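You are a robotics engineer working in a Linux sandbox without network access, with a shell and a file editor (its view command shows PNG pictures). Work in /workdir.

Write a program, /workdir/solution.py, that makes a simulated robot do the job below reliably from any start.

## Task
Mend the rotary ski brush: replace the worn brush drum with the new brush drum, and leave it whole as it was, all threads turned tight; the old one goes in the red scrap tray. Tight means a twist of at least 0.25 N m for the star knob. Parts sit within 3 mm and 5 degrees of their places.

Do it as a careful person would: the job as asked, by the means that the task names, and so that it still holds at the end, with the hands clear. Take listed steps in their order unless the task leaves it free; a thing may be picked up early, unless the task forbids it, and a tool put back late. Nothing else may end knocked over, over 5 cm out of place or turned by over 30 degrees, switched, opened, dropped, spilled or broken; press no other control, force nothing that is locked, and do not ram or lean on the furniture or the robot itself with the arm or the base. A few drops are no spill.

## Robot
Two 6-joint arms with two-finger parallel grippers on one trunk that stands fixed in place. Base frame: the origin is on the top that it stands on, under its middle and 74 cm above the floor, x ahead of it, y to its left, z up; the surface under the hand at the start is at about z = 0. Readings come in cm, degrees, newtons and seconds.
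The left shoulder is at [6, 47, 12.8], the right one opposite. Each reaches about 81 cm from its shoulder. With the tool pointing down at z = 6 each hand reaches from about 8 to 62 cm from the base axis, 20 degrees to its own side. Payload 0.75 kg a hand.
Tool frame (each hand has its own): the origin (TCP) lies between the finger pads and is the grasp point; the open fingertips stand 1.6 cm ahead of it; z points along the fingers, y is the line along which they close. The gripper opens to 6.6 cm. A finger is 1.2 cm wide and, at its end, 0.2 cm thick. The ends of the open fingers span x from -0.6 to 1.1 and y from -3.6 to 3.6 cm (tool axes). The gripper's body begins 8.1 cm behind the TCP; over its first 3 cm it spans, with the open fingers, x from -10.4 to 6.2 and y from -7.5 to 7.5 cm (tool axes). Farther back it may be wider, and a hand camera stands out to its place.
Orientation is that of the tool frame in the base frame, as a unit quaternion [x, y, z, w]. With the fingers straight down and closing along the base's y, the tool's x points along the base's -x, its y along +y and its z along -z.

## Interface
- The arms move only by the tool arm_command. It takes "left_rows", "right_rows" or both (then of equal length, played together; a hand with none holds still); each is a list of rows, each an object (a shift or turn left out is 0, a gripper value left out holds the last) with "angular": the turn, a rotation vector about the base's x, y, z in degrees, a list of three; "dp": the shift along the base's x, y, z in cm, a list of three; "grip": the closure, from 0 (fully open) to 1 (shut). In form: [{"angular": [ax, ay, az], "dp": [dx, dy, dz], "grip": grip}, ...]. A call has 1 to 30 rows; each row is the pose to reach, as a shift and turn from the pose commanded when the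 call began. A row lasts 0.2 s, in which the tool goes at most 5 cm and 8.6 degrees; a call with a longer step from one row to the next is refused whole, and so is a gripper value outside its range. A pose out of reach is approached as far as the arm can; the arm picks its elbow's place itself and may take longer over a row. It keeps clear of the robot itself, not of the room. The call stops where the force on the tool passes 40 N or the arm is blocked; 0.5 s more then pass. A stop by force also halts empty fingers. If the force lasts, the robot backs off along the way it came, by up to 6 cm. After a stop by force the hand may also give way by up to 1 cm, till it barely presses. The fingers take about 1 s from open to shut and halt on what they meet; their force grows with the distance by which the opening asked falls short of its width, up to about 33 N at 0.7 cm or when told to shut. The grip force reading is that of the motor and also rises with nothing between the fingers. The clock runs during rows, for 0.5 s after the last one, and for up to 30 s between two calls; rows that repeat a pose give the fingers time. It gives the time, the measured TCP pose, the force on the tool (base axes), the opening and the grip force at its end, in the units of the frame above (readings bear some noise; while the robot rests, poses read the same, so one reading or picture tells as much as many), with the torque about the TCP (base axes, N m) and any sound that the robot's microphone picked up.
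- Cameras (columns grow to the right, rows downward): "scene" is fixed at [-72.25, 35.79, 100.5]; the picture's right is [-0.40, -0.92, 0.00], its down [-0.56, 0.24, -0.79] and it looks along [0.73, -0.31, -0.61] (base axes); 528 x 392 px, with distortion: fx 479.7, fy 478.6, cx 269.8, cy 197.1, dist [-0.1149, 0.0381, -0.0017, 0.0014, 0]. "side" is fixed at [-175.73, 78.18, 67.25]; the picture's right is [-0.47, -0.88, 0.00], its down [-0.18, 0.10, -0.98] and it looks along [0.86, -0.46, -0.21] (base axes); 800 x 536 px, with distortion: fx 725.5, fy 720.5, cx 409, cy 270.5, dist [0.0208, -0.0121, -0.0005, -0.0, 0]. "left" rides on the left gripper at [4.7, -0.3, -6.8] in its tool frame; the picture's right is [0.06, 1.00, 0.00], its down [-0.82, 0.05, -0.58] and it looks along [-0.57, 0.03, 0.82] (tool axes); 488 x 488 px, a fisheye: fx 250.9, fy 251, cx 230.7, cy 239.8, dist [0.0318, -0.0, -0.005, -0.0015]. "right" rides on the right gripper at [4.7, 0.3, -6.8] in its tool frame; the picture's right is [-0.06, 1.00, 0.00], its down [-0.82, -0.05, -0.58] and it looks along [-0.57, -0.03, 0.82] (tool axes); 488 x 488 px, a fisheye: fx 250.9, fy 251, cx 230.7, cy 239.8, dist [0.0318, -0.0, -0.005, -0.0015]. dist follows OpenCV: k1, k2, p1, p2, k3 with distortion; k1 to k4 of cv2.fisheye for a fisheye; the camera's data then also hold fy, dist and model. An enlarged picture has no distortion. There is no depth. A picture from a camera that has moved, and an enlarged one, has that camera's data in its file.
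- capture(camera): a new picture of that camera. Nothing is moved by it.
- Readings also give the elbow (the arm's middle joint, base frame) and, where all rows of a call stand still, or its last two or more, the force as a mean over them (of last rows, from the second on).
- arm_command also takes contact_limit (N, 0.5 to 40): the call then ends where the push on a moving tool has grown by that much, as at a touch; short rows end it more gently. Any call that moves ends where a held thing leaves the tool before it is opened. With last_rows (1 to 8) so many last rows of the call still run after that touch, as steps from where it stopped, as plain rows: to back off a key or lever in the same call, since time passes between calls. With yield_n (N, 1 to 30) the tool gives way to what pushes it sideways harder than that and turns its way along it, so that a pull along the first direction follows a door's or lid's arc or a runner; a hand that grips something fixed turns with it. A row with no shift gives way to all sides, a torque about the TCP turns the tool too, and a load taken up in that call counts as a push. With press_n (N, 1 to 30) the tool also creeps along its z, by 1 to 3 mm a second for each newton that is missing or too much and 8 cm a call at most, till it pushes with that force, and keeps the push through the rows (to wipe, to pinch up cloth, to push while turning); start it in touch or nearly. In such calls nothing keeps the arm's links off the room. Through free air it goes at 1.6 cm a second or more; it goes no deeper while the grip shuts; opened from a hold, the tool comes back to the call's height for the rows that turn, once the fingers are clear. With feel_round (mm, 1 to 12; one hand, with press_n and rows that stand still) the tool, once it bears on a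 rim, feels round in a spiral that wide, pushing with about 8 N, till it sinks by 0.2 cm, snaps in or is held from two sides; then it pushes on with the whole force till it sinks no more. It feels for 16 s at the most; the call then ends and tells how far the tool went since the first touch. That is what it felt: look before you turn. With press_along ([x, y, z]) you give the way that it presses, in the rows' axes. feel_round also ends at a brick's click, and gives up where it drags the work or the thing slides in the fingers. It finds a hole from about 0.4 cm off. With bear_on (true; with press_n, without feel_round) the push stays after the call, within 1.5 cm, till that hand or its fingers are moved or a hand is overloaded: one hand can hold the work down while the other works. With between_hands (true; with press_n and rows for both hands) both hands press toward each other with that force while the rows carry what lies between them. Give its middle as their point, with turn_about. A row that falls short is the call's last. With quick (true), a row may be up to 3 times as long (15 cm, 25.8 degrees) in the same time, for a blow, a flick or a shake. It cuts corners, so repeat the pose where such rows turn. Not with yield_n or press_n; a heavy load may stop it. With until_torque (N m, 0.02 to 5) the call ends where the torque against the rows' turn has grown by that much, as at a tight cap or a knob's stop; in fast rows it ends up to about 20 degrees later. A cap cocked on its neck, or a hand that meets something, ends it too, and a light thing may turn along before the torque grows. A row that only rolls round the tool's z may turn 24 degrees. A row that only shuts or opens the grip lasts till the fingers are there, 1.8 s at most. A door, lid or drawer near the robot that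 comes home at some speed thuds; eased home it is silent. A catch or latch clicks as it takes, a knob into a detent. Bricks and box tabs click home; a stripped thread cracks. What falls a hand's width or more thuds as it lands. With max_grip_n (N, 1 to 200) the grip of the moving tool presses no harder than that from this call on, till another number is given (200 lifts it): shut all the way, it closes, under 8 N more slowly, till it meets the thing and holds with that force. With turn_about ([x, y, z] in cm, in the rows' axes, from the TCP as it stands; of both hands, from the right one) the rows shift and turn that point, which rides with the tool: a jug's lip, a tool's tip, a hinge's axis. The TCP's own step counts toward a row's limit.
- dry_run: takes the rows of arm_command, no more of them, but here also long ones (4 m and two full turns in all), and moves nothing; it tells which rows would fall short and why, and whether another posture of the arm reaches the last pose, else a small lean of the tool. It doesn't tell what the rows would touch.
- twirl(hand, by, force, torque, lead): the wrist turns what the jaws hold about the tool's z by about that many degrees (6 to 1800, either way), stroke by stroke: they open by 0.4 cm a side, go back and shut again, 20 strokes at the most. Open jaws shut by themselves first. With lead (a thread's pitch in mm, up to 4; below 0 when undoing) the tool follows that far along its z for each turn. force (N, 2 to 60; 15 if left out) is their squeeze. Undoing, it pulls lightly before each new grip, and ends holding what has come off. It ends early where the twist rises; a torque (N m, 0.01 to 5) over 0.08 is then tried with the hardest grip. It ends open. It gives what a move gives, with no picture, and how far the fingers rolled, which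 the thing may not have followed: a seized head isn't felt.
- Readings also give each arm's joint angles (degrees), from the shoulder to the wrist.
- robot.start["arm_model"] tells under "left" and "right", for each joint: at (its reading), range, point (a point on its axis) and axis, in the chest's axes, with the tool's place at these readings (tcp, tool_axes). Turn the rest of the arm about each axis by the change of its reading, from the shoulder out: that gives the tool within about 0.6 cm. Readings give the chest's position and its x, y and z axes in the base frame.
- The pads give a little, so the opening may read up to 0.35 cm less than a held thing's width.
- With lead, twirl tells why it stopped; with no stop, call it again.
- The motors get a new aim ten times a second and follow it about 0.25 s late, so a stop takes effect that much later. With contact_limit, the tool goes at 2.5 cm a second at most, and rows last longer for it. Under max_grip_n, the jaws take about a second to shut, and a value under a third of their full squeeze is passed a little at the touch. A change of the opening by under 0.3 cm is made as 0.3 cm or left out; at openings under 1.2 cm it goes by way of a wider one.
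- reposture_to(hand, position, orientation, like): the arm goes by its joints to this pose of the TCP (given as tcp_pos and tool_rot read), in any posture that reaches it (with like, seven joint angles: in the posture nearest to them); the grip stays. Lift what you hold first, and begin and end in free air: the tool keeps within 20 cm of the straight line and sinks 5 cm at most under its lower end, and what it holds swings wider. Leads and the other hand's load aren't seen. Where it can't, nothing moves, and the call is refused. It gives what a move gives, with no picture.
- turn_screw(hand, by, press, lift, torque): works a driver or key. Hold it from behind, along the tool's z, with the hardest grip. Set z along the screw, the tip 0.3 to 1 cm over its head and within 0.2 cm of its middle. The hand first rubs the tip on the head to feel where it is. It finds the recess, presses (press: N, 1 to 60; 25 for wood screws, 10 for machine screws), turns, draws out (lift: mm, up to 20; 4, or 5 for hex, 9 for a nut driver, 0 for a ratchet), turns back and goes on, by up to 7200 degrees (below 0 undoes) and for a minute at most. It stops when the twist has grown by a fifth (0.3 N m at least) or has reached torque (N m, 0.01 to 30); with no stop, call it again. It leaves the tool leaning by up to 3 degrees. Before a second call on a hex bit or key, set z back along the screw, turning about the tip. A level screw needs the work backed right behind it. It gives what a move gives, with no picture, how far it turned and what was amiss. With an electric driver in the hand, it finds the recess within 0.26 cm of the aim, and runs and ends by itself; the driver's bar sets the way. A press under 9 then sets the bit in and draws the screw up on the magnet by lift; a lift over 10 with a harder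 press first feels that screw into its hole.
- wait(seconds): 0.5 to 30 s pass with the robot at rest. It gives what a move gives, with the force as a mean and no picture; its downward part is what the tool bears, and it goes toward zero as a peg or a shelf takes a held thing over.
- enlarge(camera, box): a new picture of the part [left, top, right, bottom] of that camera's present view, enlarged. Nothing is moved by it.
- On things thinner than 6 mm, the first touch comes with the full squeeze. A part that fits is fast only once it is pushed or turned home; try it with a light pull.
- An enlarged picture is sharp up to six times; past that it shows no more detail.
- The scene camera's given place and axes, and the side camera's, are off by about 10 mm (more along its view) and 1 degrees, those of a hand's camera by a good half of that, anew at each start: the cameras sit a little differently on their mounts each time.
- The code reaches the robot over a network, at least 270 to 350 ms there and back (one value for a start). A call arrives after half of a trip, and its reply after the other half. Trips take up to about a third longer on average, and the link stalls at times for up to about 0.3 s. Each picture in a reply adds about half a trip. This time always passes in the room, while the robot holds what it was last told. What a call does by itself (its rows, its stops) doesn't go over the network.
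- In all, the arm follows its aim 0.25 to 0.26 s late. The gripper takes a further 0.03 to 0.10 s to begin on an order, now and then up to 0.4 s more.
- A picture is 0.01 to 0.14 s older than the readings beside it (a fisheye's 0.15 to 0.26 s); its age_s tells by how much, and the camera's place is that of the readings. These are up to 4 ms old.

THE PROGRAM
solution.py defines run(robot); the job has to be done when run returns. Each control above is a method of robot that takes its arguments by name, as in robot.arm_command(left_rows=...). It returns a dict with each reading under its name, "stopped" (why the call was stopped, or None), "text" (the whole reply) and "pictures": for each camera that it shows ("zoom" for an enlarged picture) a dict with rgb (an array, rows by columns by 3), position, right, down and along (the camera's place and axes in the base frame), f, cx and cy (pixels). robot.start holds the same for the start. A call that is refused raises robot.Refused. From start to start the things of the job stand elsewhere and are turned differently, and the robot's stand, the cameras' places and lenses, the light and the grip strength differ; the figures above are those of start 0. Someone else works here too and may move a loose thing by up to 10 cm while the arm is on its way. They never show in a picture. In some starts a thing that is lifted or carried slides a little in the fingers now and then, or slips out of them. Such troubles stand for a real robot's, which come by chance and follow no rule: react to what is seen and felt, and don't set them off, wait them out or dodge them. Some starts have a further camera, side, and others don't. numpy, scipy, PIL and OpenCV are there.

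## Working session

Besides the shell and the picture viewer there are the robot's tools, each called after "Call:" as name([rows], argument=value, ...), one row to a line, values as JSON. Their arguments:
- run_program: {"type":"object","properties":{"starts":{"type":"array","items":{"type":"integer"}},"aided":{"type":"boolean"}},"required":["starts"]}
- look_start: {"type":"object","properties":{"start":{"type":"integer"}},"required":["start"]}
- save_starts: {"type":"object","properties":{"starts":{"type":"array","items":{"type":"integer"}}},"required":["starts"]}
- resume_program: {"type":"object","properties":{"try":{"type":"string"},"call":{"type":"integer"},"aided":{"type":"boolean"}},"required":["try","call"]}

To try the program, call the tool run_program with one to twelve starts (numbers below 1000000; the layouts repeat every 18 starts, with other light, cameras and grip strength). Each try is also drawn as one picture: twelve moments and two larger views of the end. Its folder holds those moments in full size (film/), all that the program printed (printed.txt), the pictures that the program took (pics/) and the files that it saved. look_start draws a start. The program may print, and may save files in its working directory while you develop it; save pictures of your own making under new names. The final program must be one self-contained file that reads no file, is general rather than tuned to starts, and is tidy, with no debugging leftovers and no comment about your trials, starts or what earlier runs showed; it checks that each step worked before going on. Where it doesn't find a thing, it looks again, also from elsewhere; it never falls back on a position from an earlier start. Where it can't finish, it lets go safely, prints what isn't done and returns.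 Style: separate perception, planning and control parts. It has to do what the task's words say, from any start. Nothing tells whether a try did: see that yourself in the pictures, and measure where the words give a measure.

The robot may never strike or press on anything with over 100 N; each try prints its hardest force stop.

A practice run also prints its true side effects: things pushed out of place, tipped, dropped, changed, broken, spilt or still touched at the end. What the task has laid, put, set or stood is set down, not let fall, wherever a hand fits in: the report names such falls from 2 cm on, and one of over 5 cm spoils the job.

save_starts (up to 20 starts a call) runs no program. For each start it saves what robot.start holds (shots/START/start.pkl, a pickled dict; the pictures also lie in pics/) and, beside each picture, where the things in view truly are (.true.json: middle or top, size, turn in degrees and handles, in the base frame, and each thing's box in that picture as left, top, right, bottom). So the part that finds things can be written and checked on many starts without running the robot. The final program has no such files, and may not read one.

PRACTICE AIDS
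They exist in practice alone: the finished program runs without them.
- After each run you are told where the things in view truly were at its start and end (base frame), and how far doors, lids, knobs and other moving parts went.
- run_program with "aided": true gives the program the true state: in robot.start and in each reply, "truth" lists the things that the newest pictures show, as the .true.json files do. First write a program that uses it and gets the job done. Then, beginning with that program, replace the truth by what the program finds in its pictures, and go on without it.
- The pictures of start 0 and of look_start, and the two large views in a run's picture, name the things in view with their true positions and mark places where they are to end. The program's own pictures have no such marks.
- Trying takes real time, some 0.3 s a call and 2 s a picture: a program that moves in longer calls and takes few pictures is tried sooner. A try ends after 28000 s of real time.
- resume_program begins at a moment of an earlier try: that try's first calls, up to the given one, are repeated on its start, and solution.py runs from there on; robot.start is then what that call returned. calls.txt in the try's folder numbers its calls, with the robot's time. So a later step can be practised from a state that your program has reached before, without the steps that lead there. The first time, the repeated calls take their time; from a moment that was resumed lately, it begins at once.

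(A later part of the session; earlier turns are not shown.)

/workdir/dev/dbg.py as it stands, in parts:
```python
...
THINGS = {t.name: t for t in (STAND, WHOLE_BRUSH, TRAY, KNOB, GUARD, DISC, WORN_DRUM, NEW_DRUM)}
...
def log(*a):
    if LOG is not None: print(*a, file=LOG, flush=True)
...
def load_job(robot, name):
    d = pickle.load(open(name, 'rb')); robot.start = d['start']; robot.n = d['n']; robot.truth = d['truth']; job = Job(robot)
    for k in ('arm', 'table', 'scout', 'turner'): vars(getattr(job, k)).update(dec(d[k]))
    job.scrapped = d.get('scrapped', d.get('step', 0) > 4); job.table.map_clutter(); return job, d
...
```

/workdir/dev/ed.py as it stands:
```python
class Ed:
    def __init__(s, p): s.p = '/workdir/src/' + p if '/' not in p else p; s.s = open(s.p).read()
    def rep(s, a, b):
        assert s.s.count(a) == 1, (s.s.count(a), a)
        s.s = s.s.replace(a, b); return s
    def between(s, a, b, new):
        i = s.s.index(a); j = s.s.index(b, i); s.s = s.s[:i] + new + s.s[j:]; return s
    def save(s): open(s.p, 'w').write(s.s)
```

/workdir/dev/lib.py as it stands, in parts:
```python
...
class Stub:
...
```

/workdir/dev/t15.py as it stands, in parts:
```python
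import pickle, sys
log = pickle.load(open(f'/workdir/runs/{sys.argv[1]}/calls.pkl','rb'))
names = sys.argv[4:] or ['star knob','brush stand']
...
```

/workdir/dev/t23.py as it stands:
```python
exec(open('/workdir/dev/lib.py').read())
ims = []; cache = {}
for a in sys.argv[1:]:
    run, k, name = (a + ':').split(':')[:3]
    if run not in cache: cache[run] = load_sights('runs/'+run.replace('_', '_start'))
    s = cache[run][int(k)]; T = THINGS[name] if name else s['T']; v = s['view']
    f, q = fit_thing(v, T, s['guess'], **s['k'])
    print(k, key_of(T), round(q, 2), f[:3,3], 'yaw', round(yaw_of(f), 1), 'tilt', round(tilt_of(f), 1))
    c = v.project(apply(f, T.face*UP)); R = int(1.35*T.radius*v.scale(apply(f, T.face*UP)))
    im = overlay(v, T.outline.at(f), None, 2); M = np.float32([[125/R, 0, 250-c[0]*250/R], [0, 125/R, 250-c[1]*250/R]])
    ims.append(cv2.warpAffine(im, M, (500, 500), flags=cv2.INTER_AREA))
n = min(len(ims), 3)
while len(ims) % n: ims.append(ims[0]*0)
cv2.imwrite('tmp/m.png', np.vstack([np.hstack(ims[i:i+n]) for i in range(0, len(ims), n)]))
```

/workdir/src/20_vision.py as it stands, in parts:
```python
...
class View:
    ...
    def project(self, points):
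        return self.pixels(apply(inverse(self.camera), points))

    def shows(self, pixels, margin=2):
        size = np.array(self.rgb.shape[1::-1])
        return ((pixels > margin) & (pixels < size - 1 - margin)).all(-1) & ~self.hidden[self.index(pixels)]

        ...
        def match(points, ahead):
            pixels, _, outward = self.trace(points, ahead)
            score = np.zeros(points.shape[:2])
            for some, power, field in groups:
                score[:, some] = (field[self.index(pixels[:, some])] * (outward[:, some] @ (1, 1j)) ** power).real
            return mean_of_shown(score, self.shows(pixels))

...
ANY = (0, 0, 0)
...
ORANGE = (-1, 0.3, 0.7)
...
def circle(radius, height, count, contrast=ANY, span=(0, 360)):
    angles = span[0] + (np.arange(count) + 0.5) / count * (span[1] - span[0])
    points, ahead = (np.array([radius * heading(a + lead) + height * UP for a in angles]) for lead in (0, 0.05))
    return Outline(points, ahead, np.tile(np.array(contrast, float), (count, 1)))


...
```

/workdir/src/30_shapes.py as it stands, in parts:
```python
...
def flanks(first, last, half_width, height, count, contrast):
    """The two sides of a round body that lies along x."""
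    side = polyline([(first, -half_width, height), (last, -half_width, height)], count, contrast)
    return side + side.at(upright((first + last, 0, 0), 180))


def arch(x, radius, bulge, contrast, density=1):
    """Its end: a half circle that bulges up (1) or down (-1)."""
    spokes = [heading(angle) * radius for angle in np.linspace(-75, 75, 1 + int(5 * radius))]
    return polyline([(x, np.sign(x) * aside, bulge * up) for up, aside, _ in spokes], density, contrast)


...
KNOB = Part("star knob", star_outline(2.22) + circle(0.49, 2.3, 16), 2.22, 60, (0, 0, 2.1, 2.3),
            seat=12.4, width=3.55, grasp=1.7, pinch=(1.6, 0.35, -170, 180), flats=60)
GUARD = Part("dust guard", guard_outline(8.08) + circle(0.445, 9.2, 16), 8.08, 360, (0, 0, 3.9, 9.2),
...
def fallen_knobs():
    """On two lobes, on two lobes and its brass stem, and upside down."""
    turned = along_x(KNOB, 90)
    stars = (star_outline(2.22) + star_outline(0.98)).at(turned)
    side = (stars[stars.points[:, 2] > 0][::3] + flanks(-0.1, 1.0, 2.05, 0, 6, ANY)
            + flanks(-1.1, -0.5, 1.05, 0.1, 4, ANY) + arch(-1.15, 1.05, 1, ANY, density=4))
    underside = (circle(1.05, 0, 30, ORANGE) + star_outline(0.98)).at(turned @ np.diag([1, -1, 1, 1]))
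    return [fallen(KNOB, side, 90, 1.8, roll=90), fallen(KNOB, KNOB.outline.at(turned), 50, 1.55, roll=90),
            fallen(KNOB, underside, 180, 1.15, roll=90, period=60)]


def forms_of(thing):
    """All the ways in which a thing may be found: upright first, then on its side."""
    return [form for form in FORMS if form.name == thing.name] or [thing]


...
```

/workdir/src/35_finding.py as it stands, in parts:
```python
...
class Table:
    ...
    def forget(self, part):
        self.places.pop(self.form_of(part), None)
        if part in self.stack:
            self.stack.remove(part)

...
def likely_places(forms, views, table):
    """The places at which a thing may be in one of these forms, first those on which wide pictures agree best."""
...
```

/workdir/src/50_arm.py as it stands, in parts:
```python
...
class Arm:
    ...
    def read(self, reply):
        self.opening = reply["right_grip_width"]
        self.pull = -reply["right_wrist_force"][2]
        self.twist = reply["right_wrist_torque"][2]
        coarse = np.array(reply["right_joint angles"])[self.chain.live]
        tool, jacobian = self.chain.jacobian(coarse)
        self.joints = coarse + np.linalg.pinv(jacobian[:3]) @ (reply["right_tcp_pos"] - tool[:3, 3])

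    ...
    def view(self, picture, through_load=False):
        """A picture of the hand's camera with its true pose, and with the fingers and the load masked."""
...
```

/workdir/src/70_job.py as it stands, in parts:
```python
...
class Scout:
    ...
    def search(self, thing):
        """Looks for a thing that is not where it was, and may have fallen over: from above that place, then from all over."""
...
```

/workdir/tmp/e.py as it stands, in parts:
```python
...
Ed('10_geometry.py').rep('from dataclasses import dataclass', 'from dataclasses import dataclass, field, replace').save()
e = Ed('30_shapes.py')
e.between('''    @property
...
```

```bash
cd /workdir; for s in 138 139 140 141 142 143; do echo "== $s"; grep -E "MISHAP|TEST DROP|MOVED|>>|rearrange|search" runs/038_start$s/log.txt | grep -v CRASH | cut -c1-230 | uniq -w 12 | head -14; done
```

```text
== 138
   >> 185 ['heard: thud']
!!!! TEST DROP 186 row 13 star knob [8.3, -32.1, 1.2] y-175.0 t0 f0.0
!!!! MISHAP 187 415.0 the star knob slipped out of the fingers p[ 16.54 -17.7   17.22] az1 err[ 5.41 -1.21 -0.92] w0.0 F[-2.5, -1.9, -2.6] Tz-0.14
 [193 420.5] search star knob
!!!! MISHAP 226 549.1 the hand has no room to pick up the star knob p[ 11.02 -16.97  18.6 ] az1 err[ 0.03 -0.33  0.1 ] w6.59 F[-3.0, -5.8, -1.5] Tz-0.05
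 [226 549.1] rearrange star knob
!!!! TEST DROP 238 row 6 star knob [21.5, -29.5, 10.3] y133.0 t1 f9.1
!!!! MISHAP 239 576.0 the arm was stopped on its way p[ 21.99 -30.23  11.51] az-17 err[-15.    12.15   5.6 ] w4.06 F[-4.4, -2.1, -0.6] Tz0.1 | star knob [21.5, -29.4, 10.3] y133.0 t1 f9.0
!!!! TEST DROP 242 row 6 star knob [35.2, -40.3, 5.2] y78.0 t1 f4.0
!!!! MISHAP 243 591.0 the arm was stopped on its way p[ 35.08 -41.54   6.3 ] az-72 err[-1.86  4.84  0.38] w4.06 F[-5.8, 0.1, -0.1] Tz0.14 | star knob [35.2, -40.3, 5.2] y78.0 t1 f4.0
== 139
   >> 162 ['heard: thud']
!!!! TEST DROP 163 row 6 star knob [35.2, -30.5, 1.2] y-155.0 t180 f0.0
!!!! MISHAP 164 378.6 the star knob slipped out of the fingers p[ 31.48 -27.48  14.51] az-42 err[ 22.24 -11.48  -3.56] w0.0 F[-3.6, -1.4, -0.7] Tz-0.11
 [170 385.4] search star knob
!!!! MISHAP 179 422.9 the hand has no room to look p[ -3.42 -36.15  22.19] az0 err[ 0.03 -0.2   0.19] w6.61 F[1.1, 2.2, 2.9] Tz-0.01
 [209 580.8] rearrange Kinv
   >> 220 ['heard: thud', 'stopped in row 4 (right hand): the held thing left the tool; the commanded pose is now the measured one']
!!!! MISHAP 221 606.2 the star knob slipped out of the fingers p[ 32.61 -33.04  10.94] az-67 err[-4.19 12.51  5.41] w0.0 F[1.0, 0.1, 0.4] Tz0.09
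 [227 614.0] search star knob
!!!! MISHAP 238 650.6 the hand has no room to look p[ 27.77 -71.12  30.25] az141 err[0.52 0.55 0.25] w6.61 F[3.3, -2.8, 4.6] Tz-0.06
!!!! TEST DROP 257 row 1 star knob [41.2, -38.2, 1.5] y-122.0 t40 f-0.9
!!!! MISHAP 258 714.0 the star knob slipped out of the fingers p[ 40.63 -38.89  10.84] az-59 err[ 31.4  -22.77  -7.24] w0.0 F[-1.4, 0.6, -3.3] Tz0.06
 [264 722.4] search star knob
!!!! MISHAP 284 809.3 the hand has no room to look p[ 41.1  -72.95  29.01] az160 err[ 0.25  0.21 -0.99] w6.61 F[6.2, -5.1, 4.0] Tz-0.04
== 140
   >> 162 ['heard: thud']
!!!! TEST DROP 163 row 17 star knob [20.3, -23.1, 1.2] y157.0 t180 f0.0
!!!! MISHAP 164 386.6 the star knob slipped out of the fingers p[ 11.17 -16.84  18.34] az14 err[ 0.13 -0.2   0.35] w0.0 F[-0.7, 1.2, -2.7] Tz-0.09
 [170 392.5] search star knob
   >> 181 ['right hand out of reach, approached as far as the arm can: row 17 (row 17: the arm is stretched; short by 0.8 cm and 3.0 degrees)']
!!!! MISHAP 182 448.6 the arm was stopped on its way p[39.28 -0.51 31.15] az-69 err[ 2.57 -0.4   1.15] w6.6 F[-4.4, -4.8, -1.6] Tz-0.17
 [188 456.0] search star knob
!!!! MISHAP 213 579.2 the hand has no room to look p[ 33.08 -21.68  32.27] az-71 err[0.08 0.32 0.27] w6.6 F[-5.7, -2.9, -4.6] Tz-0.14
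 [242 731.0] rearrange Kinv
 [245 734.8] search Kinv
!!!! MISHAP 251 747.1 the star knob has tipped p[ -2.21 -30.55  22.15] az-0 err[-0.11  0.12  0.15] w6.6 F[3.6, 3.1, 1.8] Tz0.1
 [256 763.7] rearrange Ktip
!!!! MISHAP 256 763.7 the hand has no room to look p[ 11.21 -16.64  18.36] az0 err[ 0.15 -0.06 -0.14] w6.6 F[-2.7, -1.9, -0.8] Tz-0.07
 [261 770.0] rearrange Ktip
== 141
   >> 138 ['heard: thud']
!!!! TEST DROP 139 row 8 star knob [10.2, -4.5, 1.2] y-137.0 t180 f0.0
!!!! MISHAP 140 340.9 the star knob slipped out of the fingers p[ 33.47 -29.43  18.76] az-51 err[-3.57  8.58 14.06] w0.0 F[7.3, 1.4, 0.7] Tz0.04
 [146 347.7] search star knob
!!!! MISHAP 165 429.4 the hand has no room to look p[ 16.85 -20.61  21.94] az-20 err[-0.27 -0.13 -0.06] w6.6 F[1.7, 1.6, 1.5] Tz-0.03
 [173 473.2] rearrange Ktip
!!!! MISHAP 173 473.2 the hand has no room to look p[  6.64 -12.62  17.98] az-0 err[-0.55  0.3  -0.52] w6.6 F[-1.1, -5.6, -1.1] Tz0.11
 [178 478.9] rearrange Ktip
!!!! MISHAP 178 478.9 the hand has no room to look p[  6.98 -12.83  18.55] az-20 err[-0.21  0.09  0.05] w6.6 F[2.3, 6.9, -0.2] Tz0.11
 [183 484.8] rearrange Ktip
!!!! MISHAP 183 484.8 the hand has no room to look p[  7.02 -13.04  18.66] az-40 err[-0.18 -0.05  0.16] w6.6 F[2.3, 5.5, 1.3] Tz0.12
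 [188 491.9] rearrange Ktip
!!!! MISHAP 188 491.9 the hand has no room to look p[  6.98 -12.89  18.52] az20 err[-0.2   0.12  0.02] w6.6 F[-2.0, -8.0, -1.5] Tz-0.13
 [188 491.9] rearrange Ktip
== 142
   >> 138 ['heard: thud']
!!!! TEST DROP 139 row 16 star knob [30.5, -26.8, 1.7] y-148.0 t59 f-0.5
!!!! MISHAP 140 373.1 the star knob slipped out of the fingers p[ 35.01 -33.91   4.78] az-62 err[-0.09  0.05  0.08] w0.0 F[0.7, 0.6, 1.9] Tz0.04
 [146 381.3] search star knob
!!!! MISHAP 163 462.2 the hand has no room to look p[ 29.07 -73.61  30.05] az140 err[0.04 0.48 0.05] w6.6 F[2.5, -3.9, 3.6] Tz-0.03
 [194 617.4] rearrange Ktip
!!!! MISHAP 194 617.4 the hand has no room to look p[  6.82 -12.52  18.27] az0 err[-0.37  0.14 -0.23] w6.6 F[-2.5, -5.0, -0.5] Tz-0.03
 [199 623.2] rearrange Ktip
!!!! MISHAP 199 623.2 the hand has no room to look p[  6.64 -12.71  18.3 ] az-19 err[-0.55 -0.04 -0.2 ] w6.6 F[3.1, 6.2, 0.6] Tz0.09
 [204 629.5] rearrange Ktip
!!!! MISHAP 204 629.5 the hand has no room to look p[  7.25 -12.74  18.47] az-40 err[ 0.04 -0.09 -0.03] w6.6 F[2.7, 5.6, 1.0] Tz0.16
 [209 636.8] rearrange Ktip
!!!! MISHAP 209 636.8 the hand has no room to look p[  7.16 -12.52  18.53] az20 err[-0.08  0.13  0.03] w6.6 F[-2.0, -6.2, -1.7] Tz-0.17
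 [209 636.8] rearrange Ktip
== 143
   >> 162 ['heard: thud']
!!!! TEST DROP 163 row 19 star knob [32.8, -45.3, 1.6] y18.0 t50 f-1.3
!!!! MISHAP 164 385.0 the star knob slipped out of the fingers p[ 37.36 -54.23   4.99] az-99 err[ 0.31 -0.32  0.35] w0.0 F[0.9, 0.3, 2.3] Tz0.0
 [170 394.0] search star knob
!!!! MISHAP 211 599.8 the hand has no room to look p[ -2.99 -33.29  22.19] az-0 err[ 0.02 -0.12  0.19] w6.61 F[1.8, 2.8, 2.7] Tz0.02
 [255 818.5] rearrange Ktip
   >> 261 ['stops so far: 1, the hardest at 54 N', 'stopped in row 2 (right hand): the force on the tool passed its limit at 54 N (the readings are from after the stop); the commanded pose is now the measured one']
   >> 262 ['stops so far: 1, the hardest at 54 N']
!!!! MISHAP 262 833.2 the arm was stopped on its way p[ 30.79 -45.62   2.82] az-46 err[-0.32 -0.02  0.31] w5.7 F[-4.2, 1.5, 4.6] Tz-0.18
   >> 263 ['stops so far: 1, the hardest at 54 N']
   >> 264 ['stops so far: 1, the hardest at 54 N']
   >> 266 ['stops so far: 1, the hardest at 54 N']
 [267 841.6] rearrange Ktip
   >> 269 ['stops so far: 1, the hardest at 54 N']
```

```bash
cd /workdir && for s in 139 140 141 142 143; do echo "== $s"; awk '/TEST DROP/{f=1} f' runs/038_start$s/log.txt | grep -E "find|sight#.*q(0\.[5-9]|1)|rearrange|TEST" | grep -v "sight#[0-9]* stand" | sed -E 's/star knob/K/g; s/ +/ /g' | cut -c1-190 | uniq -f 2 | head -22; done
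```

```text
== 139
!!!! TEST DROP 163 row 6 K [35.2, -30.5, 1.2] y-155.0 t180 f0.0
 find K [(-0.4, -8.4, 117), (-7.4, -36.0, -134), (-6.9, 7.8, -172), (33.8, -30.3, 25)] | K [35.2, -30.5, 1.2] y-155.0 t180 f0.0 7.7s
 find K [(38.0, -81.0, -45), (34.2, -80.3, -136), (44.8, -74.2, -46), (34.0, -30.6, 25)] | K [35.2, -30.5, 1.2] y-155.0 t180 f0.0 7.6s
 find K [(34.4, -77.9, -142), (6.0, -1.7, 166), (-0.5, -13.9, -155), (-10.4, -32.6, -131)] | K [35.2, -30.5, 1.2] y-155.0 t180 f0.0 6.0s
 find K [(-14.8, -29.5, -135), (-9.2, -37.5, -135), (34.6, -80.1, 88), (-4.3, -44.6, 40)] | K [35.2, -30.5, 1.2] y-155.0 t180 f0.0 4.8s
 sight#56 K q0.80 [ 33.97 -30.29 -1.15] y25.0 t0.0 d [ 0.15 0.09 -1.15] | K [35.2, -30.5, 1.2] y-155.0 t180 f0.0 1.3s NONE
 sight#58 Ktip q0.65 [ 34.45 -30.22 -1.14] y-5.3 t30.2 d [ 0.63 0.17 -1.14] | K [35.2, -30.5, 1.2] y-155.0 t180 f0.0 5.7s NONE
 sight#59 Kinv q0.72 [ 34.1 -30.41 0.39] y55.3 t2.9 d [ 0.27 -0.03 0.39] | K [35.2, -30.5, 1.2] y-155.0 t180 f0.0 1.0s 
 [209 580.8] rearrange Kinv
 sight#61 Kinv q0.66 [ 33.82 -30.27 0.78] y54.4 t5.5 d [-0.27 0.13 0.4 ] | K [35.2, -30.5, 1.2] y-155.0 t180 f0.0 0.5s 
 find K [(36.1, -82.4, -139), (30.3, -74.2, -135), (-13.1, -30.4, -135), (40.7, -39.1, 2)] | K [42.0, -39.2, 1.2] y-119.0 t0 f0.0 7.3s
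 find K [(33.8, -80.0, -136), (38.3, -80.7, -45), (44.6, -74.4, -46), (40.7, -39.0, 1)] | K [42.0, -39.2, 1.2] y-119.0 t0 f0.0 6.6s
 sight#73 K q0.92 [ 40.81 -39.02 -0.21] y1.1 t0.0 d [ 0.07 -0.06 -0.21] | K [42.0, -39.2, 1.2] y-119.0 t0 f0.0 1.2s 
 sight#75 Ktip q0.75 [ 40.62 -39.36 0.22] y-83.7 t26.9 d [-0.12 -0.4 0.22] | K [42.0, -39.2, 1.2] y-119.0 t0 f0.0 5.9s NONE
 sight#76 Kinv q0.71 [ 40.78 -39.06 0.75] y-28.7 t2.2 d [ 0.04 -0.1 0.75] | K [42.0, -39.2, 1.2] y-119.0 t0 f0.0 0.6s NONE
 sight#78 K q0.89 [ 40.83 -39.06 -0.04] y1.0 t0.0 d [ 0.02 -0.04 0.16] | K [42.0, -39.2, 1.2] y-119.0 t0 f0.0 1.5s 
!!!! TEST DROP 257 row 1 K [41.2, -38.2, 1.5] y-122.0 t40 f-0.9
 find K [(37.9, -81.0, -47), (40.9, -78.1, -46), (47.5, -71.6, -45), (-9.7, 2.7, 142)] | K [41.2, -38.2, 1.5] y-122.0 t40 f-0.9 7.8s
 find K [(38.0, -81.1, -45), (44.6, -74.5, -45), (39.8, -37.7, 5), (-7.3, 1.3, -35)] | K [41.2, -38.2, 1.5] y-122.0 t40 f-0.9 4.3s
 sight#99 Kside q0.53 [ 47.22 -75.29 -0.87] y-45.0 t8.7 d [ 2.62 -0.77 -0.87] | K [41.2, -38.2, 1.5] y-122.0 t40 f-0.9 3.2s NONE
 find K [(32.0, -77.9, -142), (-0.2, -13.7, -156), (-14.0, -29.5, -129), (51.0, -66.1, -37)] | K [41.2, -38.2, 1.5] y-122.0 t40 f-0.9 4.3s
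 find K [(-14.6, -29.6, -135), (-11.1, -35.5, -135), (-9.3, -53.0, -90), (-4.3, -44.5, 37)] | K [41.2, -38.2, 1.5] y-122.0 t40 f-0.9 2.9s
== 140
!!!! TEST DROP 163 row 17 K [20.3, -23.1, 1.2] y157.0 t180 f0.0
 find K [(43.6, -11.6, 40), (49.6, -18.3, 42), (34.7, 3.4, 40), (20.5, -23.7, 7)] | K [20.3, -23.1, 1.2] y157.0 t180 f0.0 5.1s
 find K [(29.3, -38.8, -60), (22.0, -37.3, -160), (18.5, -43.0, -177), (-9.4, -47.6, 46)] | K [20.3, -23.1, 1.2] y157.0 t180 f0.0 3.1s
 find K [(48.3, -72.0, -45), (42.9, -77.4, -46), (56.9, -63.5, -44), (21.1, -24.1, -27)] | K [20.3, -23.1, 1.2] y157.0 t180 f0.0 6.9s
 find K [(-15.4, 2.4, 99), (33.9, -80.1, -143), (27.2, -70.6, -137), (-9.6, -32.3, -128)] | K [20.3, -23.1, 1.2] y157.0 t180 f0.0 6.1s
 find K [(53.7, -23.2, 42), (57.9, -27.9, 42), (50.9, -20.1, 42), (20.5, -23.8, 7)] | K [20.3, -23.1, 1.2] y157.0 t180 f0.0 4.2s
 find K [(26.6, -40.2, -60), (29.2, -38.6, -59), (-14.7, -26.8, -133), (-7.2, -34.3, -126)] | K [20.3, -23.1, 1.2] y157.0 t180 f0.0 3.7s
 sight#83 K q0.73 [ 20.47 -23.65 -1.28] y36.6 t0.0 d [-0.1 -0.09 -1.28] | K [20.3, -23.1, 1.2] y157.0 t180 f0.0 1.4s NONE
 sight#86 Kinv q0.71 [ 20.49 -23.63 -0.38] y6.4 t1.3 d [-0.08 -0.07 -0.38] | K [20.3, -23.1, 1.2] y157.0 t180 f0.0 0.9s 
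 [242 731.0] rearrange Kinv
 sight#88 Kinv q0.60 [ 20.46 -23.81 0.67] y5.1 t4.9 d [-0.03 -0.17 1.04] | K [20.3, -23.1, 1.2] y157.0 t180 f0.0 0.5s 
 find K [(-12.1, -30.7, -135), (-6.6, -36.4, -136), (58.0, -25.6, 41), (20.5, -23.8, 7)] | K [20.3, -23.1, 1.2] y157.0 t180 f0.0 4.6s
 sight#91 Ktip q1.00 [-14.5 -31.38 -0.21] y-135.8 t17.7 d [-2.4 -0.71 -0.21] | K [20.3, -23.1, 1.2] y157.0 t180 f0.0 4.6s 
 [256 763.7] rearrange Ktip
== 141
!!!! TEST DROP 139 row 8 K [10.2, -4.5, 1.2] y-137.0 t180 f0.0
 find K [(46.8, -63.5, -45), (65.8, -46.7, -45), (29.5, -72.9, -134), (-8.5, -34.3, -136)] | K [10.2, -4.5, 1.2] y-137.0 t180 f0.0 4.6s
 sight#26 Kside q0.55 [ 67.29 -49.19 -0.49] y134.6 t3.2 d [ 1.44 -2.51 -0.49] | K [10.2, -4.5, 1.2] y-137.0 t180 f0.0 3.9s NONE
 find K [(13.4, -19.1, 134), (31.5, -77.9, -136), (21.9, -68.4, -135), (30.0, -73.9, -135)] | K [10.2, -4.5, 1.2] y-137.0 t180 f0.0 5.2s
 find K [(-8.9, -33.5, -132), (-2.2, -9.9, -159), (48.2, -63.9, -43), (22.0, -40.4, -118)] | K [10.2, -4.5, 1.2] y-137.0 t180 f0.0 6.1s
 sight#39 Ktip q0.92 [-11.13 -35.01 0.14] y-135.0 t17.9 d [-2.28 -1.47 0.14] | K [10.2, -4.5, 1.2] y-137.0 t180 f0.0 6.6s 
 [173 473.2] rearrange Ktip
== 142
!!!! TEST DROP 139 row 16 K [30.5, -26.8, 1.7] y-148.0 t59 f-0.5
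 find K [(47.8, -65.2, -46), (44.0, -69.0, -45), (63.8, -49.4, -46), (52.5, -60.6, -46)] | K [30.5, -26.8, 1.7] y-148.0 t59 f-0.5 7.5s
 find K [(32.1, -76.7, -135), (14.3, -59.0, -138), (21.9, -66.7, -134), (27.1, -12.6, 127)] | K [30.5, -26.8, 1.7] y-148.0 t59 f-0.5 5.7s
 find K [(5.3, -12.5, 157), (41.3, -70.8, -42), (-3.5, -9.3, -156), (48.8, -63.2, -44)] | K [30.5, -26.8, 1.7] y-148.0 t59 f-0.5 5.1s
 find K [(-13.9, -31.6, -134), (-8.5, -37.0, -135), (33.2, -77.0, 63), (33.9, -19.9, -149)] | K [30.5, -26.8, 1.7] y-148.0 t59 f-0.5 3.9s
 find K [(29.5, -73.1, -142), (-13.5, 12.5, -170), (-11.0, -30.7, -128), (4.2, -15.7, 58)] | K [30.5, -26.8, 1.7] y-148.0 t59 f-0.5 5.6s
 sight#59 Ktip q0.87 [-12.77 -32.56 1.04] y-135.3 t15.1 d [-1.78 -1.87 1.04] | K [30.5, -26.8, 1.7] y-148.0 t59 f-0.5 4.8s 
 [194 617.4] rearrange Ktip
== 143
!!!! TEST DROP 163 row 19 K [32.8, -45.3, 1.6] y18.0 t50 f-1.3
 find K [(31.3, -12.1, 48), (38.5, -18.6, 48), (21.0, -2.8, 48), (-8.8, -38.6, 180)] | K [32.8, -45.3, 1.6] y18.0 t50 f-1.3 6.3s
 sight#25 Kside q0.55 [32.63 -9.32 1.11] y-36.7 t5.1 d [1.35 2.75 1.11] | K [32.8, -45.3, 1.6] y18.0 t50 f-1.3 4.6s NONE
 find K [(44.5, -75.2, -47), (39.5, -80.0, -46), (-0.6, -7.9, -43), (25.0, -12.0, 7)] | K [32.8, -45.3, 1.6] y18.0 t50 f-1.3 5.7s
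 find K [(34.5, -80.5, -141), (5.1, -5.0, 131), (12.4, 3.7, 151), (39.9, -76.2, -40)] | K [32.8, -45.3, 1.6] y18.0 t50 f-1.3 5.7s
 find K [(-13.0, -33.2, -136), (-13.7, -30.0, -135), (-10.1, -36.1, -136), (-5.9, -4.0, 155)] | K [32.8, -45.3, 1.6] y18.0 t50 f-1.3 4.3s
 find K [(28.1, -39.6, -65), (31.0, -42.1, -60), (27.1, -44.1, -63), (4.3, -15.9, 37)] | K [32.8, -45.3, 1.6] y18.0 t50 f-1.3 3.9s
 find K [(49.8, -67.0, -44), (56.3, -62.7, -42), (22.2, -38.4, -156), (43.0, -75.7, -46)] | K [32.8, -45.3, 1.6] y18.0 t50 f-1.3 4.4s
 find K [(36.0, -14.1, 49), (22.8, -4.3, 51), (18.9, -36.5, 180), (31.3, -45.1, -151)] | K [32.8, -45.3, 1.6] y18.0 t50 f-1.3 3.3s
 find K [(11.8, 3.3, 146), (23.4, -70.3, -133), (33.7, -80.7, -135), (-5.3, -5.2, 166)] | K [32.8, -45.3, 1.6] y18.0 t50 f-1.3 3.6s
 sight#106 Ktip q0.78 [ 32.1 -45.48 -0.6 ] y155.7 t0.1 d [ 1.08 0.3 -0.6 ] | K [32.8, -45.3, 1.6] y18.0 t50 f-1.3 4.4s 
 [255 818.5] rearrange Ktip
 sight#109 Ktip q0.78 [ 31.98 -45.63 -0.46] y155.5 t0.4 d [-0.12 -0.14 0.14] | K [32.8, -45.3, 1.6] y18.0 t50 f-1.3 0.7s 
 [267 841.6] rearrange Ktip
 sight#111 Ktip q0.80 [ 31.98 -45.64 -0.43] y155.5 t0.5 d [ 0. -0.01 0.03] | K [32.8, -45.3, 1.6] y18.0 t50 f-1.3 0.6s 
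 sight#112 K q0.78 [ 38.97 -48.82 3. ] y-147.7 t0.4 d [-0.08 -0.59 0.11] | K [39.7, -48.2, 4.1] y-27.0 t0 f3.0 1.4s 
 sight#113 K q0.90 [ 39.06 -47.94 0.03] y-148.4 t0.0 d [0. 0.02 0.03] | K [39.8, -47.4, 1.2] y-27.0 t0 f0.0 1.3s 
 sight#114 K q0.86 [ 39.07 -47.97 -0.01] y-148.3 t0.0 d [ 0. -0.03 -0.04] | K [39.8, -47.4, 1.2] y-27.0 t0 f0.0 0.9s 
!!!! TEST DROP 299 row 14 K [42.1, -53.8, 1.8] y77.0 t90 f0.0
 find K [(35.1, -81.8, -135), (-11.8, -31.8, -136), (5.6, -17.7, -68), (-14.4, 12.7, 142)] | K [42.1, -53.8, 1.8] y77.0 t90 f0.0 4.6s
 sight#119 Kside q0.51 [ 32.48 -82.91 1.69] y44.5 t7.1 d [-2.64 -1.14 1.69] | K [42.1, -53.8, 1.8] y77.0 t90 f0.0 3.0s NONE
 find K [(39.7, -79.5, -46), (44.8, -74.6, -47), (-1.1, -7.8, -44), (-7.7, 3.7, -18)] | K [42.1, -53.8, 1.8] y77.0 t90 f0.0 3.7s
```

```bash
cd /workdir && ls runs/038_start139/pics | head -5; ls runs/038_start139/pics | wc -l; grep -n capture runs/038_start139/calls.txt | head -8; cat runs/038_start139/pics/$(ls runs/038_start139/pics | grep right.json | tail -1) | head -c 600; echo; awk '/\[255 818/{f=1} f' runs/038_start143/log.txt | head -12 | cut -c1-220;  awk '/\[209 580/{f=1} f' runs/038_start139/log.txt | head -16 | cut -c1-220
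```

```text
000_left.json
000_left.png
000_right.json
000_right.png
000_scene.json
206
2:2 5.3 s capture
4:4 8.1 s capture
6:6 11.1 s capture
173:173 391.1 s capture
181:181 440.1 s capture
192:192 504.3 s capture
203:203 556.5 s capture
230:230 619.9 s capture
{"position": [15.93, -20.52, 38.17], "right": [0.5813, 0.8137, 0.011], "down": [0.8135, -0.5813, 0.0176], "along": [0.0207, -0.0013, -0.9998], "f": 250.9, "cx": 230.7, "cy": 239.8, "fy": 251.0, "dist": [0.0318, -0.0, -0.005, -0.0015], "model": "fisheye", "age_s": 0.184}
 [255 818.5] rearrange Ktip
 [255 818.5] inspect Ktip
    [257 823.4] follow  7  p[ 32.16 -45.53  12.06] az-80 err[ 0.06 -0.05  0.06] w6.61 F[5.7, -2.3, 1.2] Tz0.0 
   sight#109 Ktip q0.78 [ 31.98 -45.63  -0.46] y155.5 t0.4 d [-0.12 -0.14  0.14] | star knob [32.8, -45.3, 1.6] y18.0 t50 f-1.3 0.7s 
    [260 829.8] follow  6  p[ 28.95 -45.37   6.01] az-45 err[ 0.04 -0.01  0.16] w5.7 F[1.3, -1.2, 4.4] Tz0.01 
   >> 261 ['stops so far: 1, the hardest at 54 N', 'stopped in row 2 (right hand): the force on the tool passed its limit at 54 N (the readings are from after the stop); the commanded pose is now the measured one']
   >> 262 ['stops so far: 1, the hardest at 54 N']
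!!!! MISHAP 262 833.2 the arm was stopped on its way p[ 30.79 -45.62   2.82] az-46 err[-0.32 -0.02  0.31] w5.7 F[-4.2, 1.5, 4.6] Tz-0.18
[262 833.2] recover 
   >> 263 ['stops so far: 1, the hardest at 54 N']
    [263 835.9] follow  7 1  p[ 31.07 -45.98  18.92] az-47 err[ 0.28 -0.36 -0.08] w6.61 F[-0.5, 0.6, -5.1] Tz-0.07 
   >> 264 ['stops so far: 1, the hardest at 54 N']
 [209 580.8] rearrange Kinv
 [209 580.8] inspect Kinv
    [211 585.4] follow  7  p[ 33.71 -30.22  12.16] az-60 err[-0.39  0.18  0.16] w6.61 F[0.6, 0.2, 2.7] Tz0.07 
   sight#61 Kinv q0.66 [ 33.82 -30.27   0.78] y54.4 t5.5 d [-0.27  0.13  0.4 ] | star knob [35.2, -30.5, 1.2] y-155.0 t180 f0.0 0.5s 
    [214 589.0] follow  6  p[ 35.45 -33.36   5.42] az-66 err[-0.26  0.24  0.29] w5.71 F[1.8, 0.6, 3.3] Tz0.05 
    [215 590.3] follow   0  p[ 34.18 -31.07   2.44] az-66 err[-0.19  0.14  0.21] w5.71 F[1.4, 0.6, 2.6] Tz0.02 
    [216 592.2] grip 0  p[ 34.14 -31.03   2.36] az-66 err[-0.22  0.17  0.14] w4.1 F[5.2, -2.6, 4.8] Tz0.13 
    [217 593.3] follow   1  p[ 34.18 -31.09   3.61] az-66 err[-0.19  0.12 -0.12] w4.1 F[-1.8, -0.6, -5.2] Tz-0.03 | star knob [35.0, -30.7, 2.4] y-154.0 t180 f1.2 
    [218 595.2] follow   1  p[ 34.39 -31.09  13.77] az-66 err[ 0.02  0.11 -0.23] w4.09 F[-0.1, 0.4, -5.3] Tz-0.01 | star knob [35.2, -30.7, 12.5] y-154.0 t180 f11.4 
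 [219 595.2] set_down 
   >> 220 ['heard: thud', 'stopped in row 4 (right hand): the held thing left the tool; the commanded pose is now the measured one']
!!!! MISHAP 221 606.2 the star knob slipped out of the fingers p[ 32.61 -33.04  10.94] az-67 err[-4.19 12.51  5.41] w0.0 F[1.0, 0.1, 0.4] Tz0.09
[221 606.2] recover 
    [222 608.5] follow  3 1  p[ 32.59 -32.79  18.85] az-67 err[-0.02  0.24 -0.15] w3.01 F[0.0, 0.8, -4.6] Tz0.07 
    [223 610.0] grip 7  p[ 32.63 -32.81  19.15] az-67 err[0.02 0.23 0.15] w6.61 F[-2.4, -1.4, -3.4] Tz0.01 
[223 610.0] look_for star knob 
```

```bash
cd /workdir && python3 dev/t23.py 038_139:59:Kinv 038_139:61:Kinv 038_140:86:Kinv 038_140:88:Kinv 038_143:106:Ktip 038_143:109:Ktip
```

```text
59 Kinv 0.72 [ 34.1  -30.41   0.39] yaw 55.3 tilt 2.9
61 Kinv 0.66 [ 33.82 -30.27   0.78] yaw 54.4 tilt 5.5
86 Kinv 0.71 [ 20.49 -23.63  -0.38] yaw 6.4 tilt 1.3
88 Kinv 0.6 [ 20.46 -23.81   0.67] yaw 5.1 tilt 4.9
106 Ktip 0.78 [ 32.1  -45.48  -0.6 ] yaw 155.7 tilt 0.1
109 Ktip 0.78 [ 31.98 -45.63  -0.46] yaw 155.5 tilt 0.4
```

View /workdir/tmp/m.png

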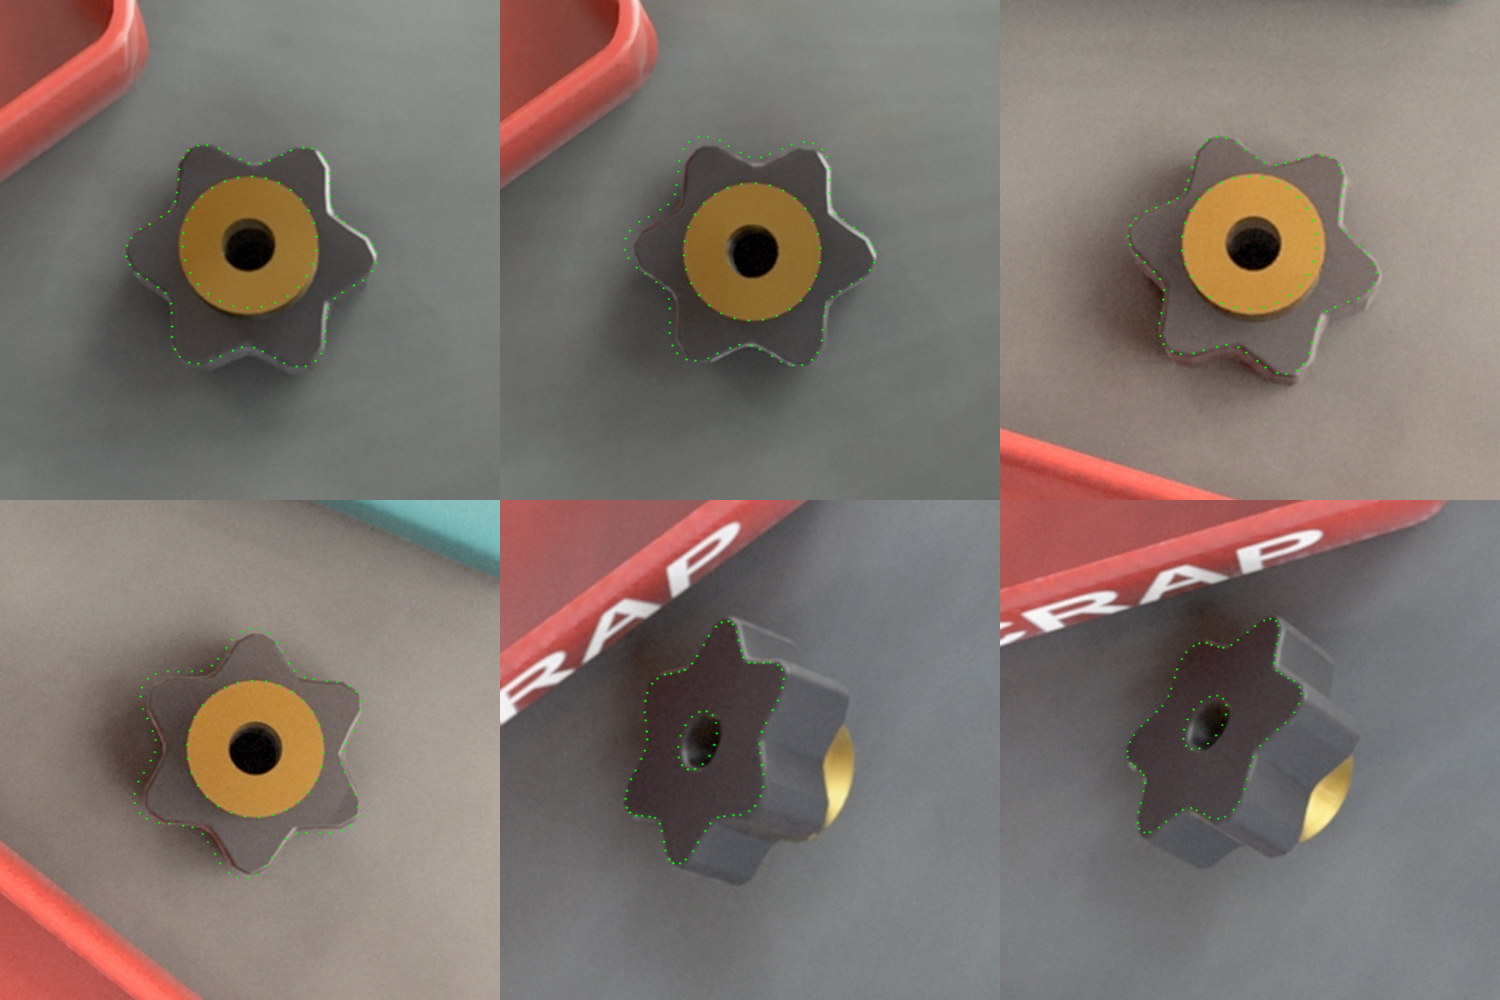

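```bash
cd /workdir && ls runs/038_start139/pics | grep -v "left\|scene\|json\|side" | tr '\n' ' '; grep -c . runs/038_start139/calls.txt; ls runs/038_start139
```

```text
000_right.png 002_right.png 005_right.png 008_right.png 012_zoom.png 016_zoom.png 018_zoom.png 021_zoom.png 023_zoom.png 026_zoom.png 028_zoom.png 031_zoom.png 033_zoom.png 037_zoom.png 041_zoom.png 045_zoom.png 046_zoom.png 052_zoom.png 078_zoom.png 102_zoom.png 124_zoom.png 148_zoom.png 178_zoom.png 188_zoom.png 191_zoom.png 206_zoom.png 207_zoom.png 211_right.png 214_zoom.png 218_zoom.png 220_right.png 224_zoom.png 227_zoom.png 231_zoom.png 233_right.png 237_zoom.png 240_zoom.png 244_zoom.png 246_right.png 249_zoom.png 253_zoom.png 256_zoom.png 271_zoom.png 272_zoom.png 275_right.png 278_zoom.png 282_zoom.png 286_right.png 289_zoom.png 293_zoom.png 296_zoom.png 310_zoom.png 311_zoom.png 315_right.png 318_zoom.png 321_zoom.png 325_zoom.png 327_right.png 330_zoom.png 334_zoom.png 336_right.png 339_zoom.png 346_zoom.png 348_right.png 351_zoom.png 354_zoom.png 357_right.png 360_zoom.png 363_zoom.png 369_zoom.png 372_right.png 375_zoom.png 377_right.png 380_zoom.png 383_zoom.png 387_zoom.png 389_right.png 392_zoom.png 395_zoom.png 399_zoom.png 404_zoom.png 405_zoom.png 408_right.png 411_zoom.png 414_zoom.png 418_zoom.png 420_right.png 423_zoom.png 426_zoom.png 429_zoom.png 432_right.png 435_zoom.png 438_zoom.png 441_right.png 444_zoom.png 447_zoom.png 452_zoom.png 458_zoom.png 463_zoom.png 468_zoom.png 410
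calls.pkl
calls.txt
film
film.png
log.txt
pics
printed.txt
sights.pkl
solution.py
state1.pkl
```

```bash
cd /workdir && python3 - <<'EOF'
import sys; sys.path.insert(0, 'dev')
from ed import Ed
Ed('30_shapes.py').rep('flanks(-1.1, -0.5, 1.05, 0.1, 4, ANY) + arch(-1.15, 1.05, 1, ANY, density=4)', 'flanks(-1.1, -0.5, 1.1, 0.1, 4, ANY) + arch(-1.15, 1.1, 1, ANY, density=4)').rep(
 'circle(1.05, 0, 30, ORANGE)', 'circle(1.1, 0, 30, ORANGE)').rep('pinch=(1.6, 0.35, -170, 180)', 'pinch=(1.55, 0.65, -170, 180)').save()
EOF
python3 dev/t23.py 038_139:59:Kinv 038_139:61:Kinv 038_140:86:Kinv 038_140:88:Kinv 036_108:98:Kside 036_108:115:Kside 036_108:141:Kside
cat > dev/t28.py <<'EOF'
exec(open('/workdir/dev/lib.py').read())
# rank of the true place among the rough candidates, for every wide picture taken during a search
tot = []
for run in sys.argv[1:]:
    path = 'runs/' + run.replace('_', '_start'); calls = pickle.load(open(path + '/calls.pkl', 'rb')); text = open(path + '/log.txt').read().split('\n')
    caps = [k + 1 for k, c in enumerate(calls) if c[0] == 'capture']; pics = sorted(glob.glob(path + '/pics/*_right.png'))[1:]
    import re
    finds = [l for l in text if l.startswith('   find')]; n0 = len(caps) - sum(1 for l in finds[5:])
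    seen_keys = {}
    for l, n, pic in zip(finds[5:], caps[n0:], pics[n0:]):
        name = re.match(r'   find (.*?) \[', l).group(1); c = np.array(eval(re.search(r'\| .*? (\[.*?\])', l).group(1))); tilt = re.search(r' t(\d+) f', l).group(1)
        steps = [int(m.group(1)) for m in re.finditer(r'==== step (\d) at call (\d+)', '\n'.join(text)) if int(m.group(2)) < n]
        r = Stub(); r.n = 0; job, d = load_job(r, f'{path}/state{steps[-1]}.pkl'); P = THINGS[name]; job.table.forget(P); job.arm.opening = 6.6
        pd = json.load(open(pic[:-3] + 'json')); pd['rgb'] = cv2.imread(pic)[:, :, ::-1].copy(); v = job.arm.view(pd)
        px = v.project(c); t0 = time.time()
        if not v.shows(px, 10): continue
        key = (name, tuple(c.round())); seen_keys[key] = seen_keys.get(key, 0) + 1
        if seen_keys[key] > 4: continue
        places = likely_places(forms_of(P), [v], job.table); ds = [np.linalg.norm(p[:2, 3] - c[:2]) for p in places]
        rank = next((k for k, x in enumerate(ds) if x < 3.2), 9); tot.append(rank)
        print(run, n, name, c, 't' + tilt, 'dist %.0f' % np.linalg.norm(v.camera[:2, 3] - c[:2]), 'rank', rank, 'of', len(places), [p[:2, 3].round().astype(int).tolist() for p in places[:min(rank, 3)]], '%.0fs' % (time.time() - t0), flush=True)
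print(np.bincount(tot))
EOF
(timeout 500 python3 dev/t28.py 038_138 038_139 038_140 > tmp/a.txt 2>&1 &) ; timeout 500 python3 dev/t28.py 038_141 038_142 038_143 > tmp/b.txt 2>&1; sleep 3; cat tmp/a.txt tmp/b.txt
```

```text
59 Kinv 0.9 [ 34.08 -30.32   0.18] yaw 55.6 tilt 0.7
61 Kinv 0.84 [ 33.89 -30.39  -0.03] yaw 55.0 tilt 3.2
86 Kinv 0.87 [ 20.42 -23.68  -0.36] yaw 6.7 tilt 2.9
88 Kinv 0.84 [ 20.52 -23.61  -0.13] yaw 7.0 tilt 0.2
98 Kside 0.82 [ 10.52 -23.13  -0.2 ] yaw -47.8 tilt 5.9
115 Kside 0.81 [ 10.49 -23.32   0.17] yaw -48.0 tilt 1.4
141 Kside 0.77 [ 10.6  -23.16  -0.  ] yaw -48.0 tilt 6.7
038_139 173 star knob [ 35.2 -30.5   1.2] t180 dist 4 rank 3 of 11 [[0, -8], [-7, -36], [-7, 8]] 6s
038_139 181 star knob [ 35.2 -30.5   1.2] t180 dist 10 rank 3 of 14 [[38, -81], [34, -80], [45, -74]] 5s
038_139 192 star knob [ 35.2 -30.5   1.2] t180 dist 9 rank 4 of 11 [[34, -78], [6, -2], [0, -14]] 4s
038_139 203 star knob [ 35.2 -30.5   1.2] t180 dist 22 rank 4 of 9 [[-15, -29], [-9, -37], [35, -80]] 3s
038_139 230 star knob [ 42.  -39.2   1.2] t0 dist 10 rank 3 of 13 [[36, -82], [30, -74], [-13, -30]] 5s
038_139 240 star knob [ 42.  -39.2   1.2] t0 dist 3 rank 3 of 12 [[34, -80], [38, -81], [45, -74]] 5s
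038_139 267 star knob [ 41.2 -38.2   1.5] t40 dist 2 rank 4 of 11 [[38, -81], [41, -78], [47, -72]] 7s
038_139 278 star knob [ 41.2 -38.2   1.5] t40 dist 3 rank 2 of 12 [[38, -81], [45, -75]] 6s
038_139 286 star knob [ 41.2 -38.2   1.5] t40 dist 18 rank 4 of 11 [[32, -78], [0, -14], [-14, -30]] 6s
038_139 297 star knob [ 41.2 -38.2   1.5] t40 dist 30 rank 4 of 13 [[-15, -30], [-11, -36], [-9, -53]] 4s
038_140 173 star knob [ 20.3 -23.1   1.2] t180 dist 10 rank 3 of 14 [[44, -12], [50, -18], [35, 3]] 4s
038_140 202 star knob [ 20.3 -23.1   1.2] t180 dist 25 rank 3 of 14 [[48, -72], [43, -77], [57, -64]] 5s
038_140 213 star knob [ 20.3 -23.1   1.2] t180 dist 13 rank 4 of 12 [[-15, 2], [34, -80], [27, -71]] 5s
038_140 222 star knob [ 20.3 -23.1   1.2] t180 dist 6 rank 3 of 11 [[54, -23], [58, -28], [51, -20]] 3s
[0 0 1 7 6]
038_141 149 star knob [10.2 -4.5  1.2] t180 dist 35 rank 6 of 14 [[47, -64], [66, -47], [30, -73]] 4s
038_141 160 star knob [10.2 -4.5  1.2] t180 dist 45 rank 10 of 14 [[13, -19], [32, -78], [22, -68]] 3s
038_141 167 star knob [10.2 -4.5  1.2] t180 dist 29 rank 4 of 12 [[-9, -34], [-2, -10], [48, -64]] 4s
038_142 149 star knob [ 30.5 -26.8   1.7] t59 dist 9 rank 12 of 14 [[48, -65], [44, -69], [64, -49]] 6s
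038_142 160 star knob [ 30.5 -26.8   1.7] t59 dist 16 rank 7 of 13 [[32, -77], [14, -59], [22, -67]] 4s
038_142 165 star knob [ 30.5 -26.8   1.7] t59 dist 6 rank 5 of 11 [[5, -13], [41, -71], [-3, -9]] 4s
038_142 178 star knob [ 30.5 -26.8   1.7] t59 dist 16 rank 9 of 9 [[-14, -32], [-9, -37], [33, -77]] 5s
038_143 173 star knob [ 32.8 -45.3   1.6] t50 dist 11 rank 9 of 13 [[31, -12], [38, -19], [21, -3]] 5s
038_143 184 star knob [ 32.8 -45.3   1.6] t50 dist 7 rank 6 of 11 [[44, -75], [39, -80], [-1, -8]] 6s
038_143 196 star knob [ 32.8 -45.3   1.6] t50 dist 23 rank 5 of 12 [[34, -80], [5, -5], [12, 4]] 5s
038_143 208 star knob [ 32.8 -45.3   1.6] t50 dist 29 rank 7 of 12 [[-13, -33], [-14, -30], [-10, -36]] 5s
038_143 309 star knob [ 42.1 -53.8   1.8] t90 dist 5 rank 9 of 13 [[35, -82], [-12, -32], [6, -18]] 7s
038_143 324 star knob [ 42.1 -53.8   1.8] t90 dist 14 rank 8 of 11 [[40, -79], [45, -75], [-1, -8]] 5s
038_143 336 star knob [ 42.1 -53.8   1.8] t90 dist 32 rank 7 of 12 [[35, -79], [12, 4], [24, -68]] 4s
038_143 344 star knob [ 42.1 -53.8   1.8] t90 dist 41 rank 6 of 12 [[-14, -30], [-12, -34], [-8, -38]] 3s
038_143 460 star knob [ 14.6 -21.2   3. ] t0 dist 6 rank 8 of 12 [[-14, -29], [-10, -33], [-7, -41]] 4s
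[0 0 0 0 1 2 3 3 2 3 1 0 1]
```

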